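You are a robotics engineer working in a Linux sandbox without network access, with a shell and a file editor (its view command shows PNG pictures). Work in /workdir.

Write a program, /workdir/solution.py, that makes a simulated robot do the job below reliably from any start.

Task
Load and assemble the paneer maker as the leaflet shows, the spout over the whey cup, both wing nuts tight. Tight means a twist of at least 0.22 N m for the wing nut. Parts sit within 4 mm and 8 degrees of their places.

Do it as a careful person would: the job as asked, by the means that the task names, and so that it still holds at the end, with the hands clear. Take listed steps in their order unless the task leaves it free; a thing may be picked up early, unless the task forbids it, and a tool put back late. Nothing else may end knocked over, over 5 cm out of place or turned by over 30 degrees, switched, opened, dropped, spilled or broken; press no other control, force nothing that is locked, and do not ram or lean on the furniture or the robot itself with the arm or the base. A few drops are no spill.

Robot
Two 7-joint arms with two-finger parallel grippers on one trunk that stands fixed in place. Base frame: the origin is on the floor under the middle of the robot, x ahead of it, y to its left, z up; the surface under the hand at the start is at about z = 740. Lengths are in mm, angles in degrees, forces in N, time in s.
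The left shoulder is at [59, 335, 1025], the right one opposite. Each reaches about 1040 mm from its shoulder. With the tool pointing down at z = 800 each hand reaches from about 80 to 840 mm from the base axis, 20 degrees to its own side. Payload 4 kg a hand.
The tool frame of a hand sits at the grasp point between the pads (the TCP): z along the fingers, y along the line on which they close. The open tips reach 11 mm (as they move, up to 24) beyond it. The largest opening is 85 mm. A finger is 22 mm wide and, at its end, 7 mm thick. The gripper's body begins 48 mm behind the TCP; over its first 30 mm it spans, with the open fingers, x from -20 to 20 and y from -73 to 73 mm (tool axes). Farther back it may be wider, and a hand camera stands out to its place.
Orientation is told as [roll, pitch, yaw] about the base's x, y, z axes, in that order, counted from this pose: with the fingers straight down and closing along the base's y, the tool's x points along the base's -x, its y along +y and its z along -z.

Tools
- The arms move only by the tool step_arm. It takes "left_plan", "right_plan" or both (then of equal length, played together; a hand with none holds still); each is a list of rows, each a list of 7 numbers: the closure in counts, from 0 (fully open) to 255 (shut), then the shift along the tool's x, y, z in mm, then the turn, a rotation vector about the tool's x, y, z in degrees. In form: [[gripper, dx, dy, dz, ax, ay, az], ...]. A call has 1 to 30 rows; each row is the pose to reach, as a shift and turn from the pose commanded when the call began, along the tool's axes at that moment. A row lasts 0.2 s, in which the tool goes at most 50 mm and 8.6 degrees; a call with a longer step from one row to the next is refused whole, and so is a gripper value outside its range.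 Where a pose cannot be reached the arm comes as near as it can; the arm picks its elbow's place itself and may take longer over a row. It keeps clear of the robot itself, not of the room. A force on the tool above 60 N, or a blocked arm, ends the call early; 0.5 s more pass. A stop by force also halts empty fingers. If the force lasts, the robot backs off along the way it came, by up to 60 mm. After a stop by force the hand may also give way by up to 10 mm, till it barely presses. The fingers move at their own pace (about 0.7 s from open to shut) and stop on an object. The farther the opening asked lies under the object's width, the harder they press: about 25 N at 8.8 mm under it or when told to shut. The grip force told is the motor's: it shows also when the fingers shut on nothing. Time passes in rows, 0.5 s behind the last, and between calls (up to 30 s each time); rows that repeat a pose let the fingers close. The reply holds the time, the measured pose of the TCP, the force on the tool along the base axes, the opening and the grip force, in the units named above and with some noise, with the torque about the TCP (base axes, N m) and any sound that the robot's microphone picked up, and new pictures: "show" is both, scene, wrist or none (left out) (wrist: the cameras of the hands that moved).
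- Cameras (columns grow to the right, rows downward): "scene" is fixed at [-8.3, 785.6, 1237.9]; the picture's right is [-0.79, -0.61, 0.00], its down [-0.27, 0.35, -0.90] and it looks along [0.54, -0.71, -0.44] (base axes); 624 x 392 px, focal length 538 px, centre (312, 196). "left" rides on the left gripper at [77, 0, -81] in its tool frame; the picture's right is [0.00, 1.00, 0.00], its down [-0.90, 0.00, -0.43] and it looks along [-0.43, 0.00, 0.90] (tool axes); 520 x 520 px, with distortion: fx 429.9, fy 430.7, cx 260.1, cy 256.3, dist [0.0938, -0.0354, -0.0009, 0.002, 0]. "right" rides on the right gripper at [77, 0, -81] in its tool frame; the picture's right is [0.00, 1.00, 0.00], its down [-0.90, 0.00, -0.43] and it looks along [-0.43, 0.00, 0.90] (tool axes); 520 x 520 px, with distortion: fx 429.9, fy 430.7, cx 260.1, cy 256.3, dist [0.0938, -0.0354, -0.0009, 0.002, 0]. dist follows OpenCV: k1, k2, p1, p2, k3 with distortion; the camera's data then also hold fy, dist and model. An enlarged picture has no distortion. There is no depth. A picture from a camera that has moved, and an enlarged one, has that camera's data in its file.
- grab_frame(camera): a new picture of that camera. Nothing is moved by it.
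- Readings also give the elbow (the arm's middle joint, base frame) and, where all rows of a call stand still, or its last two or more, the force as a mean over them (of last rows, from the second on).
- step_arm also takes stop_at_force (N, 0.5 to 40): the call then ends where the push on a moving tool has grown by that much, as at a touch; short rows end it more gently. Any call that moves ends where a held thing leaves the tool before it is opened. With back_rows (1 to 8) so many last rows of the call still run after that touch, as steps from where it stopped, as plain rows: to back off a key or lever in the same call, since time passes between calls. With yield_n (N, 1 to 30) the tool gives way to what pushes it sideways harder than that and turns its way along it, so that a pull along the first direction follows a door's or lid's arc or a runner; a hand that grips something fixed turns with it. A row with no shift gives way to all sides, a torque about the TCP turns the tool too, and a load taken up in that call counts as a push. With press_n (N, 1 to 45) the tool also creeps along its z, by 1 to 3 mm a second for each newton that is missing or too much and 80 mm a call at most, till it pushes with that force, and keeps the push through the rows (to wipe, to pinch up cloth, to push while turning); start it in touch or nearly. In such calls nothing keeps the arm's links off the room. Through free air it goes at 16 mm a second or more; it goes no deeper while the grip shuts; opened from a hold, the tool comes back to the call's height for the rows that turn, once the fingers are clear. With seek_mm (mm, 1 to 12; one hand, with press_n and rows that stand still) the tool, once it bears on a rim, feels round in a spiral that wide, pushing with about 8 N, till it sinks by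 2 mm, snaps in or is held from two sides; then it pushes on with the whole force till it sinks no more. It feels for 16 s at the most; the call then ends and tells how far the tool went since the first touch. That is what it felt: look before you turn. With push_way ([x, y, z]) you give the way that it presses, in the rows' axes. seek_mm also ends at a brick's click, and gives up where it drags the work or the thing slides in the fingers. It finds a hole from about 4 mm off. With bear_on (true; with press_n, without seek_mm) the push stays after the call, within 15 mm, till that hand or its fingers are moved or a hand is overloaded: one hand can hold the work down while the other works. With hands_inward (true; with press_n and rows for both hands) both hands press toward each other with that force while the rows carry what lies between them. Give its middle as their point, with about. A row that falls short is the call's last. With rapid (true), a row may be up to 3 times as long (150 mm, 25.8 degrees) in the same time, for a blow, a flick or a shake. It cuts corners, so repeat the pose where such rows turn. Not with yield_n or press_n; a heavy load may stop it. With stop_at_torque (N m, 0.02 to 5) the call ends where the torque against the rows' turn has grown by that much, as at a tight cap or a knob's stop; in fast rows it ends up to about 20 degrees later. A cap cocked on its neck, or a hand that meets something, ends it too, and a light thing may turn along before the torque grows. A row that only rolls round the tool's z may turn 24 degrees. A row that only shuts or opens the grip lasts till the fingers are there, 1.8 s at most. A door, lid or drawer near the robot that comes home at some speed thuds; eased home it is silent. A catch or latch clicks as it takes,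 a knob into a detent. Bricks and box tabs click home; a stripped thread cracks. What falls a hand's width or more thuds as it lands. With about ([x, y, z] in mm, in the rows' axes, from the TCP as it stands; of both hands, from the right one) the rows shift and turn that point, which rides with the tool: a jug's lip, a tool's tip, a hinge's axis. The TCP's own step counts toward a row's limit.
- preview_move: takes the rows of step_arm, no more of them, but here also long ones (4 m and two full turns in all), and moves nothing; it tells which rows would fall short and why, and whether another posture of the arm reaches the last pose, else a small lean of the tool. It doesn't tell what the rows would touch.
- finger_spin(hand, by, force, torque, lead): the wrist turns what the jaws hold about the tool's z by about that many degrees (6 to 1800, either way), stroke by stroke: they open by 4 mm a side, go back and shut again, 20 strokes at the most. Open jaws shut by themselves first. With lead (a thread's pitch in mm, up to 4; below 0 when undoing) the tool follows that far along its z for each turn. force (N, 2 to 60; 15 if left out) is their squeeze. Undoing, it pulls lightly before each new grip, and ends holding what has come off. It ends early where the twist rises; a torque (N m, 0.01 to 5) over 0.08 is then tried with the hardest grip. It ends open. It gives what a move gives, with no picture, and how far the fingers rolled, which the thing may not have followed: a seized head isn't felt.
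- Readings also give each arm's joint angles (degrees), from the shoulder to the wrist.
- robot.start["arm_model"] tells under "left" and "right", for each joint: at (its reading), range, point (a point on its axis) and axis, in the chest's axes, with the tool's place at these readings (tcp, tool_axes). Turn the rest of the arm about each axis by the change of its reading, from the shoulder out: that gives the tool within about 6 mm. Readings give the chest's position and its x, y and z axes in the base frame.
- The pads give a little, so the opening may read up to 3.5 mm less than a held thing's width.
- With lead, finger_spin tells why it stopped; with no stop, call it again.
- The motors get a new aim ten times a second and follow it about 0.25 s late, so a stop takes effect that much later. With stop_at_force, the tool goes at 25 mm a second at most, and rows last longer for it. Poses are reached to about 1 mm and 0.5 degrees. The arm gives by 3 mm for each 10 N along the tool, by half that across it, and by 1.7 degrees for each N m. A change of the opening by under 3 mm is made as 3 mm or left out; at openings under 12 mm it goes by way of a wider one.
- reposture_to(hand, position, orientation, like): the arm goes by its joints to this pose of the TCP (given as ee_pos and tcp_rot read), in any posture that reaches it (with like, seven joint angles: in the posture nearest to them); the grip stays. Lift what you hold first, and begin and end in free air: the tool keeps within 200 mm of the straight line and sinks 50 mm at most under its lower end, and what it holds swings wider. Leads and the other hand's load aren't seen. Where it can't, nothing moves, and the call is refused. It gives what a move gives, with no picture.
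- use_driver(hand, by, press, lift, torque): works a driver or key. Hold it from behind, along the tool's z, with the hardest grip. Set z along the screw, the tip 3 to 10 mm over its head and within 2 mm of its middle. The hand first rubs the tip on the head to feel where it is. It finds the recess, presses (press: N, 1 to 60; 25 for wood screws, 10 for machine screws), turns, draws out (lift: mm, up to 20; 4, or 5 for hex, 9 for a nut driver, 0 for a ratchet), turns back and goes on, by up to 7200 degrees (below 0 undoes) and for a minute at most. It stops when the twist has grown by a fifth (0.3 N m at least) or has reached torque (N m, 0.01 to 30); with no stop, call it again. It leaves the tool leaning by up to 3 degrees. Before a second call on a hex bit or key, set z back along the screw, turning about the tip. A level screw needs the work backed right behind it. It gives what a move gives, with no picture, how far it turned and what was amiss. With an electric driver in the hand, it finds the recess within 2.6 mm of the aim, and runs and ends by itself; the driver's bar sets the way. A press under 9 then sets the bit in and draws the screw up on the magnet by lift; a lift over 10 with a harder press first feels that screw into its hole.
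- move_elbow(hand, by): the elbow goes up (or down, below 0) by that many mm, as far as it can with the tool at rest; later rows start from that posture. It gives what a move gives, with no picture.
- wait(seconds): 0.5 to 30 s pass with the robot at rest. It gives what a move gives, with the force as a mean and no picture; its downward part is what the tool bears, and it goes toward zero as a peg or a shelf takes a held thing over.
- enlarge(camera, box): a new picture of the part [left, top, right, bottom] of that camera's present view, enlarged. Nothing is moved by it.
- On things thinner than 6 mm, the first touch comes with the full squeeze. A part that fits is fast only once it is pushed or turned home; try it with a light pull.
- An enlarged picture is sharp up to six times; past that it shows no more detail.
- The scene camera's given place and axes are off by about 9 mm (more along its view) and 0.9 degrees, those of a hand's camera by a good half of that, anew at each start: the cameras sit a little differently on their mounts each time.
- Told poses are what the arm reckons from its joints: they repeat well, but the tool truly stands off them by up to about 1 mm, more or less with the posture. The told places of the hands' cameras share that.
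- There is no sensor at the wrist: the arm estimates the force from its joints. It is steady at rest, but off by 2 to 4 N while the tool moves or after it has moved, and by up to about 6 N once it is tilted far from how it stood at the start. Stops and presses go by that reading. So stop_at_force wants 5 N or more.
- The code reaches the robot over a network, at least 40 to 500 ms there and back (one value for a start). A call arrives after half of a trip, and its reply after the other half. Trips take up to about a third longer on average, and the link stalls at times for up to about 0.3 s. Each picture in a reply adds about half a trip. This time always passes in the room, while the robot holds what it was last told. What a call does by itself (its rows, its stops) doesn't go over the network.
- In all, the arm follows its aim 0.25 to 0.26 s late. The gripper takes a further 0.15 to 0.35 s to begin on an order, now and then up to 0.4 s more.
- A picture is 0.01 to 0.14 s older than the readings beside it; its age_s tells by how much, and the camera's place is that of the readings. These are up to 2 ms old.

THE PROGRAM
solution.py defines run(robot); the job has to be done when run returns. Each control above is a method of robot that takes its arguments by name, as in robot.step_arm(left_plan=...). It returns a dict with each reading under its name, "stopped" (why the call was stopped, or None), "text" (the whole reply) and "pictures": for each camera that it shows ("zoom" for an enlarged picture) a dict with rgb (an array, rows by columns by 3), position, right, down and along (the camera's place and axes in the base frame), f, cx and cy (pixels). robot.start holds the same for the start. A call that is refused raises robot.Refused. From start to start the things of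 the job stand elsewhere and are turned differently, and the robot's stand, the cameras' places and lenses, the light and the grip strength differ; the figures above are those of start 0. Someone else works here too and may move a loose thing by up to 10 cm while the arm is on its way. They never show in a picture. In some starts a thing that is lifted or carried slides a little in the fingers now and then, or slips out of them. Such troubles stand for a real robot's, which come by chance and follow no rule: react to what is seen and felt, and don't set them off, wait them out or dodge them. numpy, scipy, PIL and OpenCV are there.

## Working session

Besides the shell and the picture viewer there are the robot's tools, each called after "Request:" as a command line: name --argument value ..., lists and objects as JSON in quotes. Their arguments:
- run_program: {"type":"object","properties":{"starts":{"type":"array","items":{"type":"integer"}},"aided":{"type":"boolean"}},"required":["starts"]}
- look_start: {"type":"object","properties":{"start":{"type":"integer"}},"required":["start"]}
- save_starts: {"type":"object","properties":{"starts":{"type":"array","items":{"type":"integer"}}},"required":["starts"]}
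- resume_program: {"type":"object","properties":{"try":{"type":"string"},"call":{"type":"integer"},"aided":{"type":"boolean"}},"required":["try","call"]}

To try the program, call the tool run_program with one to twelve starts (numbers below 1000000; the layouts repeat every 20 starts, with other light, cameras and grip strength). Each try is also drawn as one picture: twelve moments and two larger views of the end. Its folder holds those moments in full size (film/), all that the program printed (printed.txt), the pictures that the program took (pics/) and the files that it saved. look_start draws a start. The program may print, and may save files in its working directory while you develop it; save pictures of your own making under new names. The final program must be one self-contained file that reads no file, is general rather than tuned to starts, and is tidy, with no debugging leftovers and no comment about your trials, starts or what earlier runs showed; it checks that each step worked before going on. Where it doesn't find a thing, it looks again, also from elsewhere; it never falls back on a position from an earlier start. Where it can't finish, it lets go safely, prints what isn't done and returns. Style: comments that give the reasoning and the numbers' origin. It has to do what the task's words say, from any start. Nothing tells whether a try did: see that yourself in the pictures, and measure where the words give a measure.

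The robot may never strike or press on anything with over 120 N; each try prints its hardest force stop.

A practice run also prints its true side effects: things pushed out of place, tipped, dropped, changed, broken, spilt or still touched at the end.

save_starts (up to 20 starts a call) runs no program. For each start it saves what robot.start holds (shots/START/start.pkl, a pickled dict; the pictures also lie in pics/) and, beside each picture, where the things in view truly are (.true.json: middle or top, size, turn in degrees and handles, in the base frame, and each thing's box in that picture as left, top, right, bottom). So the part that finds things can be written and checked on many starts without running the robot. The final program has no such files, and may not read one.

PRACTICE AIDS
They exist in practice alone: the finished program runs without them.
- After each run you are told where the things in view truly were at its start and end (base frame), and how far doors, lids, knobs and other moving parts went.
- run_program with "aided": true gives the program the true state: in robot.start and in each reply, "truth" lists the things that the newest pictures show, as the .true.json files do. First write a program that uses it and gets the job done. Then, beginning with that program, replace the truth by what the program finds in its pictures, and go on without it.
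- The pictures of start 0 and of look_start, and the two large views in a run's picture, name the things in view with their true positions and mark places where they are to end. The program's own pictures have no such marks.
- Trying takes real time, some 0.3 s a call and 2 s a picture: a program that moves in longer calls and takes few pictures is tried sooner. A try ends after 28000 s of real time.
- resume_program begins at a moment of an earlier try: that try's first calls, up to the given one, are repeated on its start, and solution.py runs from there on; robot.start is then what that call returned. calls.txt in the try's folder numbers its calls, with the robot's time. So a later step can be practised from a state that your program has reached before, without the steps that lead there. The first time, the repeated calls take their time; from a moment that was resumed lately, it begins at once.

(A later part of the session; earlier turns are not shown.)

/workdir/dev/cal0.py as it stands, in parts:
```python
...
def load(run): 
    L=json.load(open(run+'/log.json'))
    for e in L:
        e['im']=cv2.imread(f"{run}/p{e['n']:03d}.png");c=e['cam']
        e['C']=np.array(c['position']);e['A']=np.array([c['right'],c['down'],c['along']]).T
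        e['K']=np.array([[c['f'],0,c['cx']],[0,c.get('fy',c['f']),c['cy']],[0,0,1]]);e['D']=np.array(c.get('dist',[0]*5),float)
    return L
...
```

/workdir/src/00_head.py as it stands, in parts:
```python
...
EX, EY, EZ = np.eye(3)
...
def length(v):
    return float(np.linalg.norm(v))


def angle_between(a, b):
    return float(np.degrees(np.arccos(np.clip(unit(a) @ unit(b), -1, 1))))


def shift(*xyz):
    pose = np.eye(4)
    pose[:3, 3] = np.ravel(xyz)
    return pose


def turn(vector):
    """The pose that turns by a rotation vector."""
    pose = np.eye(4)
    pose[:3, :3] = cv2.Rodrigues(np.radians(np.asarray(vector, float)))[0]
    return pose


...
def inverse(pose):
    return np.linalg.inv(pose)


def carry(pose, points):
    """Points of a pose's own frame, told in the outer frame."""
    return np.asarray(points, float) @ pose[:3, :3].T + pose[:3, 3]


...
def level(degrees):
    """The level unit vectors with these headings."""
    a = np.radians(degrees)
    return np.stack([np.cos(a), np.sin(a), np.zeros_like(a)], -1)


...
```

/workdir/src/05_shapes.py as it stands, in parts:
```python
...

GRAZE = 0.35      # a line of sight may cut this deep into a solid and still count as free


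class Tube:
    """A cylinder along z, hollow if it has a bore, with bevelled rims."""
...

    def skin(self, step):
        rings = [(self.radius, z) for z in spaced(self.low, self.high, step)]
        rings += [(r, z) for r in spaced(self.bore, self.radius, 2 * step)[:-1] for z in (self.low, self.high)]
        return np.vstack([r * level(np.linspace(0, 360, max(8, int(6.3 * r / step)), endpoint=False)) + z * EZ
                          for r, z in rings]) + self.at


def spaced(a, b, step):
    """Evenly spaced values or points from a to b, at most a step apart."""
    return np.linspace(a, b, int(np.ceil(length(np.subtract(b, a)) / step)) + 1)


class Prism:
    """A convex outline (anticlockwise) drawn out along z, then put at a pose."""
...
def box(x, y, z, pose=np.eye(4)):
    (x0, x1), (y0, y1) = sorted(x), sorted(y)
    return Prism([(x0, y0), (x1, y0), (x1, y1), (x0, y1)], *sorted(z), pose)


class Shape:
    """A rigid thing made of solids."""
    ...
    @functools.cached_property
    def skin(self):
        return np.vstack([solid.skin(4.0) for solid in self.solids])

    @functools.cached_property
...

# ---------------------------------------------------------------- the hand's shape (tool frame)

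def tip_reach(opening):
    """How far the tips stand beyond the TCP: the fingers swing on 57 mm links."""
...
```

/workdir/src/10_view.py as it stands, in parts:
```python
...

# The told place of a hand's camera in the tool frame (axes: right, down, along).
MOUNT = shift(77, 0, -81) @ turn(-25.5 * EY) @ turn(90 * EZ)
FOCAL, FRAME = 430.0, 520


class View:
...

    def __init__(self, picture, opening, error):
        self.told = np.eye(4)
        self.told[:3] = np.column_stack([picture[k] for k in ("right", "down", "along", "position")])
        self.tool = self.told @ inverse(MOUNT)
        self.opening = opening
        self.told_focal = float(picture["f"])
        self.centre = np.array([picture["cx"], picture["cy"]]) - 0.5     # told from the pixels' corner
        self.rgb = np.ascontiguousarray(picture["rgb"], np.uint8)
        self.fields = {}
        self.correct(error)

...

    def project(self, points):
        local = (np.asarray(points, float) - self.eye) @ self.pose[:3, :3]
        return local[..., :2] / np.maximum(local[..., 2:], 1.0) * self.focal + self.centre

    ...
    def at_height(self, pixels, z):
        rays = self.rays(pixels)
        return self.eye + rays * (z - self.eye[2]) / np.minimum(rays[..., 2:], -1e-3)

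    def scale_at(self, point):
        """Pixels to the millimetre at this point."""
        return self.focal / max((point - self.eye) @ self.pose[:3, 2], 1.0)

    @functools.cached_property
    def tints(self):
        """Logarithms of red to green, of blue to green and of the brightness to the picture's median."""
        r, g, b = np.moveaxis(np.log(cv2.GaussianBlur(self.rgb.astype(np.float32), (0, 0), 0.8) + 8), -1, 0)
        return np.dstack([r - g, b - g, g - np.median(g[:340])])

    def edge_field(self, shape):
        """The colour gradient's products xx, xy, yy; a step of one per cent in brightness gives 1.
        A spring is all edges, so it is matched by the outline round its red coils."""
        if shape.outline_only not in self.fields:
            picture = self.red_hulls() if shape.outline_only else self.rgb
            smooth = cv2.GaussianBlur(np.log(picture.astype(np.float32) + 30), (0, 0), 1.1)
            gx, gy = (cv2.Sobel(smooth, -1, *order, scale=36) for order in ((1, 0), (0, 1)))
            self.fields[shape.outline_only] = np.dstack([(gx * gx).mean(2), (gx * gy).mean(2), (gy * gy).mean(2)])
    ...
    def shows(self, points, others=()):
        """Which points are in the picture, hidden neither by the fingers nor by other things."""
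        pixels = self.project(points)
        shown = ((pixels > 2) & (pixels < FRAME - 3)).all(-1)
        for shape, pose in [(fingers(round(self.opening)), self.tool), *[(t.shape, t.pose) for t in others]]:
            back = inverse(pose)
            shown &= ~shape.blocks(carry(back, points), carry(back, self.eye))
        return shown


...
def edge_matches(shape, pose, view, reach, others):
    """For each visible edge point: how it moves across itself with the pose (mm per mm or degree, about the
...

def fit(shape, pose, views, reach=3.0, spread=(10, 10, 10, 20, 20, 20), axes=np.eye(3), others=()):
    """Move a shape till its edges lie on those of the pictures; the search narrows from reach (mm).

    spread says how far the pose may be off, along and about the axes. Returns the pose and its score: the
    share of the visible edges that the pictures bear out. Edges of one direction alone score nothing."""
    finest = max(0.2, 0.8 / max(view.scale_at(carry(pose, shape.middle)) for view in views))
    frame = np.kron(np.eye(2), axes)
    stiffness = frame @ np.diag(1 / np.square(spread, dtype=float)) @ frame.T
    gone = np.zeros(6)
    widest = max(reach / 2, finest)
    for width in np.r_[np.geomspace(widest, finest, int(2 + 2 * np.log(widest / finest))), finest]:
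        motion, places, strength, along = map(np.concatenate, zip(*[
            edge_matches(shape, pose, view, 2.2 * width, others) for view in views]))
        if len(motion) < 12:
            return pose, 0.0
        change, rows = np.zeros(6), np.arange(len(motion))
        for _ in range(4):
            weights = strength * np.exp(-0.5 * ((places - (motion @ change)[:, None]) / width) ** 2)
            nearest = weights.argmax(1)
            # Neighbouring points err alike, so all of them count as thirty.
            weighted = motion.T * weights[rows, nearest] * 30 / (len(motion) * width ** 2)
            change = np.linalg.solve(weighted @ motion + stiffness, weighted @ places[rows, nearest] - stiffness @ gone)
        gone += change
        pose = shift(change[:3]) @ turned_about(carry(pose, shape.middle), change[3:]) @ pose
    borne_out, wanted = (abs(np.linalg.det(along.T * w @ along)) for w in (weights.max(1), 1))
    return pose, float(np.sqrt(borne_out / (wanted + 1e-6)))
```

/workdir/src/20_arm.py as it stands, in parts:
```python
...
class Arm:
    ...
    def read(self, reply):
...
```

```bash
cd /workdir && mkdir -p old && cp -r src old/src1 && python3 - <<'E'
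import re
s=open('src/05_shapes.py').read()
s=s.replace('''    def skin(self, step):
        rings =''','''    def skin(self):
        step = max(4.0, self.radius / 4)
        rings =''')
s=s.replace('''    def skin(self, step):
        return np.vstack([spaced(a, b, step) for a, b, *_ in self.lines])''','''    def skin(self):
        step = max(2.0, np.ptp(self.corners, axis=0).max() / 16)
        return np.vstack([spaced(a, b, step) for a, b, *_ in self.lines])''')
s=s.replace("solid.skin(4.0)","solid.skin()")
s=s.replace('''    @functools.cached_property
    def radius(self):''','''    @functools.cached_property
    def half_size(self):
        return self.skin.max(0) - self.middle

    @functools.cached_property
    def radius(self):''')
s=s.replace('''count as free
''','''count as free
FAR = 25.0        # gaps wider than this are of no concern
''')
s=s[:s.index("\n\n# ---------------------------------------------------------------- the hand's shape")]
s+='''
    def nearest(self, points):
        points = points[(np.abs(points - self.middle) < self.half_size + FAR).all(1)]
        return self.distance(points).min() if len(points) else FAR


class Thing:
    """A shape at a pose. The score tells how well pictures bear it out, from 0 to 1."""

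    def __init__(self, shape, pose, score=0.0):
        self.shape, self.pose, self.score = shape, pose, score

    @property
    def middle(self):
        return carry(self.pose, self.shape.middle)

    @property
    def skin(self):
        return carry(self.pose, self.shape.skin)

    def distance(self, points):
        return self.shape.distance(carry(inverse(self.pose), points))

    def blocks(self, points, eye):
        back = inverse(self.pose)
        return self.shape.blocks(carry(back, points), carry(back, eye))

    def gap(self, others):
        """The least distance to other things; below zero where they stick in each other."""
        least, middle = FAR, self.middle
        for other in others:
            if length(middle - other.middle) < self.shape.radius + other.shape.radius + FAR:
                relative = inverse(other.pose) @ self.pose
                least = min(least, other.shape.nearest(carry(relative, self.shape.skin)),
                            self.shape.nearest(carry(inverse(relative), other.shape.skin)))
        return least


# ---------------------------------------------------------------- the hand's shape (tool frame)

# The told place of a hand's camera (axes: right, down, along).
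MOUNT = shift(77, 0, -81) @ turn(-25.5 * EY) @ turn(90 * EZ)

# The pieces of a finger: half their width, and their outline as (out from the pad's face, back from the tip).
PAD = 11, [(0, 0), (7.2, 0), (7.2, 38), (0, 38)]
BRACKET = 7.5, [(0, 4), (11.5, 5), (13.5, 9), (13.5, 38), (0, 38)]
KNUCKLE = 19.5, [(2, 36), (16, 36), (35, 42), (35, 70), (2, 70)]


def tip_reach(opening):
    """How far the tips stand beyond the TCP: the fingers swing on 57 mm links."""
    return np.sqrt(57.15 ** 2 - (opening / 2 - 5.5) ** 2) - 32.85


def finger_pair(piece, opening, sweep=0.0):
    half_width, outline = piece
    pose = shift(0, opening / 2, tip_reach(opening)) @ turn(90 * EZ) @ turn(-90 * EX)
    return [Prism([(out + sweep * (out > 0), back) for out, back in outline], -half_width, half_width,
                  turn(side * EZ) @ pose) for side in (0, 180)]


@functools.cache
def fingers(opening, sweep=0.0):
    """The fingers, with the room that each sweeps in opening further."""
    return Shape(*finger_pair(PAD, opening, sweep), *finger_pair(BRACKET, opening, sweep))


@functools.cache
def hand_body(opening):
    return Shape(*finger_pair(KNUCKLE, opening),
                 box((-20, 20), (-74, 74), (-100, -46)),        # palm
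                 Tube(40, -140, -80), Tube(48, -360, -135),     # housing, wrist
                 box((-16, 16), (-16, 16), (-28, 3), MOUNT),    # camera
                 box((30, 75), (-10, 10), (-125, -90)),         # its holder
                 box((30, 88), (-47, 47), (-170, -135)),        # the block behind it
                 box((-59, -30), (-19, 19), (-120, -70)))       # the box on the other side
'''
open('src/05_shapes.py','w').write(s)

s=open('src/10_view.py').read()
s=s.replace('''# The told place of a hand's camera in the tool frame (axes: right, down, along).
MOUNT = shift(77, 0, -81) @ turn(-25.5 * EY) @ turn(90 * EZ)
FOCAL, FRAME = 430.0, 520
''','''FOCAL, FRAME = 430.0, 520     # pixels, of a hand's camera
''')
a=s.index("    def __init__(self, picture, opening, error):");b=s.index("    def project(self")
s=s[:a]+'''    def __init__(self, picture, side, opening, offset, error):
        """offset: how far the told camera stands off the told tool's frame.
        error: how the camera truly sits on its mount, as a shift and a turn."""
        self.told = np.eye(4)
        self.told[:3] = np.column_stack([picture[k] for k in ("right", "down", "along", "position")])
        self.told[:3, 3] -= offset
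        self.tool = self.told @ inverse(MOUNT)
        self.pose = self.told @ shift(error[:3]) @ turn(error[3:])
        self.eye = self.pose[:3, 3]
        self.side = side
        self.fingers = Thing(fingers(round(opening)), self.tool)
        self.focal = float(picture["f"])
        self.centre = np.array([picture["cx"], picture["cy"]]) - 0.5     # told from the pixels' corner
        self.rgb = np.ascontiguousarray(picture["rgb"], np.uint8)
        self.fields = {}

'''+s[b:]
s=s.replace('''        for shape, pose in [(fingers(round(self.opening)), self.tool), *[(t.shape, t.pose) for t in others]]:
            back = inverse(pose)
            shown &= ~shape.blocks(carry(back, points), carry(back, self.eye))
        return shown
''','''        for thing in (self.fingers, *others):
            shown &= ~thing.blocks(points, self.eye)
        return shown

    def in_line(self, thing, others):
        """Those of the others that may hide some of a thing."""
        def spans(one):
            return np.degrees(np.arcsin(min(1.0, (one.shape.radius + 5) / length(one.middle - self.eye))))
        return [other for other in others if other is not thing
                and angle_between(other.middle - self.eye, thing.middle - self.eye) < spans(other) + spans(thing)]
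''')
s=s.replace('''def fit(shape, pose, views, reach=3.0, spread=(10, 10, 10, 20, 20, 20), axes=np.eye(3), others=()):
    """Move a shape till its edges lie on those of the pictures; the search narrows from reach (mm).

    spread says how far the pose may be off, along and about the axes. Returns the pose and its score: the
    share of the visible edges that the pictures bear out. Edges of one direction alone score nothing."""
    finest = max(0.2, 0.8 / max(view.scale_at(carry(pose, shape.middle)) for view in views))
''','''def fit(thing, views, others, reach, spread, axes=np.eye(3)):
    """The thing, moved till its edges lie on those of the pictures; the search narrows from reach (mm).

    spread says how far the pose may be off, along and about the axes. The score is the share of the
    visible edges that the pictures bear out. Edges of one direction alone score nothing."""
    shape, pose = thing.shape, thing.pose
    blockers = [view.in_line(thing, others) for view in views]
    finest = max(0.2, 0.8 / max(view.scale_at(thing.middle) for view in views))
''')
s=s.replace("edge_matches(shape, pose, view, 2.2 * width, others) for view in views]))","edge_matches(shape, pose, view, 2.2 * width, some) for view, some in zip(views, blockers)]))")
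s=s.replace("            return pose, 0.0\n","            return Thing(shape, thing.pose)\n")
s=s.replace("    return pose, float(np.sqrt(borne_out / (wanted + 1e-6)))","    return Thing(shape, pose, float(np.sqrt(borne_out / (wanted + 1e-6))))")
open('src/10_view.py','w').write(s)
E
cat > src/07_parts.py <<'E'


# ---------------------------------------------------------------- the paneer maker
# Sizes as measured on the parts. Each has its origin in the middle of its underside, z up.

TABLE, BOARD_THICKNESS = 740.0, 10.0
SLAB_TOP, PEDESTAL_TOP, SHOULDER_TOP, POST_TOP = 20.0, 50.0, 138.0, 212.0
PEDESTAL_AT, RING_AT = np.array([0.0, 26.0]), np.array([0.0, -57.5])
POSTS_AT = np.array([[80.0, 26.0], [-80.0, 26.0]])
DISH_FLOOR = 3.5
WING = np.array([(7.3, 3), (14, 3.8), (19.8, 11.5), (19.3, 17.6), (17.2, 19.7), (12.6, 19.4), (7.3, 11)])


def leaning(*rings):
    """Orientations of a round part: for each (tilt, count), so many directions of that tilt."""
    return [turn(tilt * way) for tilt, count in rings for way in level(np.arange(count) * 360 / count)]


def headed(headings, firsts=(np.eye(4),)):
    return [turn(a * EZ) @ first for first in firsts for a in headings]


ALL_ROUND = np.array(headed(np.arange(0, 360, 7.5)))
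EITHER_WAY = np.array(headed((0, 180)))
ONE_WAY = np.array(headed((0,)))


class Kind(Shape):
    """A kind of thing. rests: the orientations in which it is laid out, flat or propped on a board's edge.
    spills: those that it can have after a fall. twins: the turns after which it looks the same."""

    def __init__(self, name, count, colour, solids, rests, spills=(), twins=ALL_ROUND, either_end_up=False):
        super().__init__(*solids, outline_only=colour == "red")
        self.name, self.count, self.colour, self.rests, self.spills = name, count, colour, rests, list(spills)
        self.twins, self.either_end_up = twins, either_end_up


BASE = Kind("base", 1, "wood",
            [box((-105, 105), (-95, 95), (0, SLAB_TOP)),
             Tube(53.8, SLAB_TOP, PEDESTAL_TOP, bevel=0.6, at=PEDESTAL_AT),
             Tube(25.5, SLAB_TOP, SLAB_TOP + 6, bore=22.6, at=RING_AT),
             *[Tube(2.6, PEDESTAL_TOP, PEDESTAL_TOP + 8.5, at=PEDESTAL_AT + 49.8 * level(a)[:2])
               for a in (45, 135, 225, 315)],
             *[Tube(7, SLAB_TOP, SHOULDER_TOP, at=at) for at in POSTS_AT],
             *[Tube(4, SHOULDER_TOP, POST_TOP, bevel=1, at=at) for at in POSTS_AT]],
            headed(range(0, 360, 5)))
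CURD_BOARD = Kind("curd board", 1, "green", [box((-140, 140), (-125, 125), (0, BOARD_THICKNESS))],
                  headed(range(-24, 25, 3)))
SPRING_BOARD = Kind("spring board", 1, "wood",
                    [*CURD_BOARD.solids, *[Tube(3.3, BOARD_THICKNESS, 22, at=(-100, y)) for y in (30, 85)]],
                    CURD_BOARD.rests)
CUP = Kind("whey cup", 1, "steel", [Tube(20.5, 0, 24.5, bore=18.9), Tube(18.9, 0, 2)],
           leaning((0, 1), (18, 8)), leaning((40, 12), (90, 24), (180, 1)))
DISH = Kind("drip dish", 1, "steel",
            [Tube(46, 0, 15.5, bore=43.4), Tube(43.4, 0, DISH_FLOOR), box((-8, 8), (-68, -45), (0, DISH_FLOOR)),
             box((-9.8, -8), (-68, -45), (0, 11)), box((8, 9.8), (-68, -45), (0, 11))],
            headed(range(0, 360, 12), leaning((0, 1), (12, 4))), headed(range(0, 360, 12), leaning((24, 6))), ONE_WAY)
DISC = Kind("drain disc", 2, "blue", [Tube(27, 0, 8)],
            leaning((0, 1), (18, 8)), leaning((40, 12), (65, 16)), either_end_up=True)
CAKE = Kind("cake of curd", 2, "white", [Tube(25.8, 0, 15.5)],
            DISC.rests, leaning((40, 12), (65, 16), (90, 13)), either_end_up=True)
HOOP = Kind("cheese hoop", 1, "white", [Tube(31, 0, 62, bore=27.9, bore_bevel=0.9)],
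            leaning((0, 1), (10, 6), (20, 12)), leaning((75, 24), (90, 25)), either_end_up=True)
FOLLOWER = Kind("follower", 1, "yellow", [Tube(27, 0, 8, bevel=0.6), Tube(13, 8, 26), Tube(25, 26, 36, bevel=0.6)],
                HOOP.rests, leaning((40, 12), (90, 24), (180, 1)))
BAR = Kind("press bar", 1, "wood",
           [box((-100, 100), (-16, 16), (0, 14)), *[Tube(4.7, 0, 14, at=(x, 0)) for x, _ in POSTS_AT]],
           headed(range(0, 180, 4)), headed(range(0, 360, 4), [turn(8 * EY), turn(20 * EY), turn(90 * EX)]),
           EITHER_WAY, either_end_up=True)
SEAT = Kind("spring seat", 2, "black", [Tube(13, 0, 8, bore=4.6, bore_bevel=0.8)],
            leaning((0, 1), (25, 8), (42, 12), (60, 16)), leaning((90, 9)), either_end_up=True)
SPRING = Kind("press spring", 2, "red", [Tube(9, 0, 30, bevel=1)],
              leaning((0, 1), (25, 6), (65, 12), (90, 15)), either_end_up=True)
WASHER = Kind("thick washer", 2, "brass", [Tube(11.5, 0, 5, bore=4.6, bore_bevel=0.5)],
              SEAT.rests, SEAT.spills, either_end_up=True)
NUT = Kind("wing nut", 2, "steel",
           [Tube(7.7, 0, 11.5, bore=4.2, bore_bevel=0.8),
            *[Prism(WING, -1.8, 1.8, side @ turn(90 * EX)) for side in EITHER_WAY]],
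           headed(range(0, 180, 12)) + headed(range(0, 360, 12), [turn(90 * EX)]),
           headed(range(0, 180, 15), leaning((25, 6)))
           + headed(range(0, 360, 15), [tilt @ turn(90 * EX) for tilt in leaning((25, 6))] + [turn(45 * EX)]),
           EITHER_WAY)
LAID_OUT = {CURD_BOARD: [DISH, HOOP, FOLLOWER, DISC, CAKE], SPRING_BOARD: [BAR, CUP, SPRING, SEAT, WASHER, NUT]}
PARTS = LAID_OUT[CURD_BOARD] + LAID_OUT[SPRING_BOARD]

POST_TIP = Shape(Tube(4, -27, 0, bevel=1))
LEAFLET = Shape(box((-222, 222), (0, 312), (-3, 0)))
TABLE_TOP = Thing(Shape(box((0, 1500), (-1500, 1500), (-50, 0))), shift(0, 0, TABLE))
E
python3 - <<'E'
import pickle
s=pickle.load(open('/workdir/shots/0/start.pkl','rb'));print(s['arm_model']['left'])
E
```

```text
{'at': [-8.88, 18.46, -46.56, 82.99, 13.34, 84.3, 142.55], 'range': [[-175.0, 175.0], [-126.0, 126.0], [-175.0, 175.0], [2.0, 145.0], [-175.0, 175.0], [-117.0, 117.0], [-175.0, 175.0]], 'point': [[60.0, 330.0, -128.4], [59.2, 335.3, 0.0], [124.0, 351.9, 199.6], [186.2, 357.2, 400.6], [347.0, 225.8, 381.1], [430.4, 161.5, 370.5], [430.1, 161.4, 203.0]], 'axis': [[0.0, 0.0, -1.0], [-0.1544, 0.988, 0.0], [0.3129, 0.0489, 0.9485], [0.5743, 0.7857, -0.2299], [0.789, -0.6061, -0.1004], [0.6092, 0.7931, -0.0004], [-0.0011, 0.0004, -1.0]], 'slides': [False, False, False, False, False, False, False], 'tcp': [430.0, 161.5, 61.0], 'tool_axes': [[-1.0, 0.0013, 0.0011], [0.0013, 1.0, 0.0004], [-0.0011, 0.0004, -1.0]]}
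```

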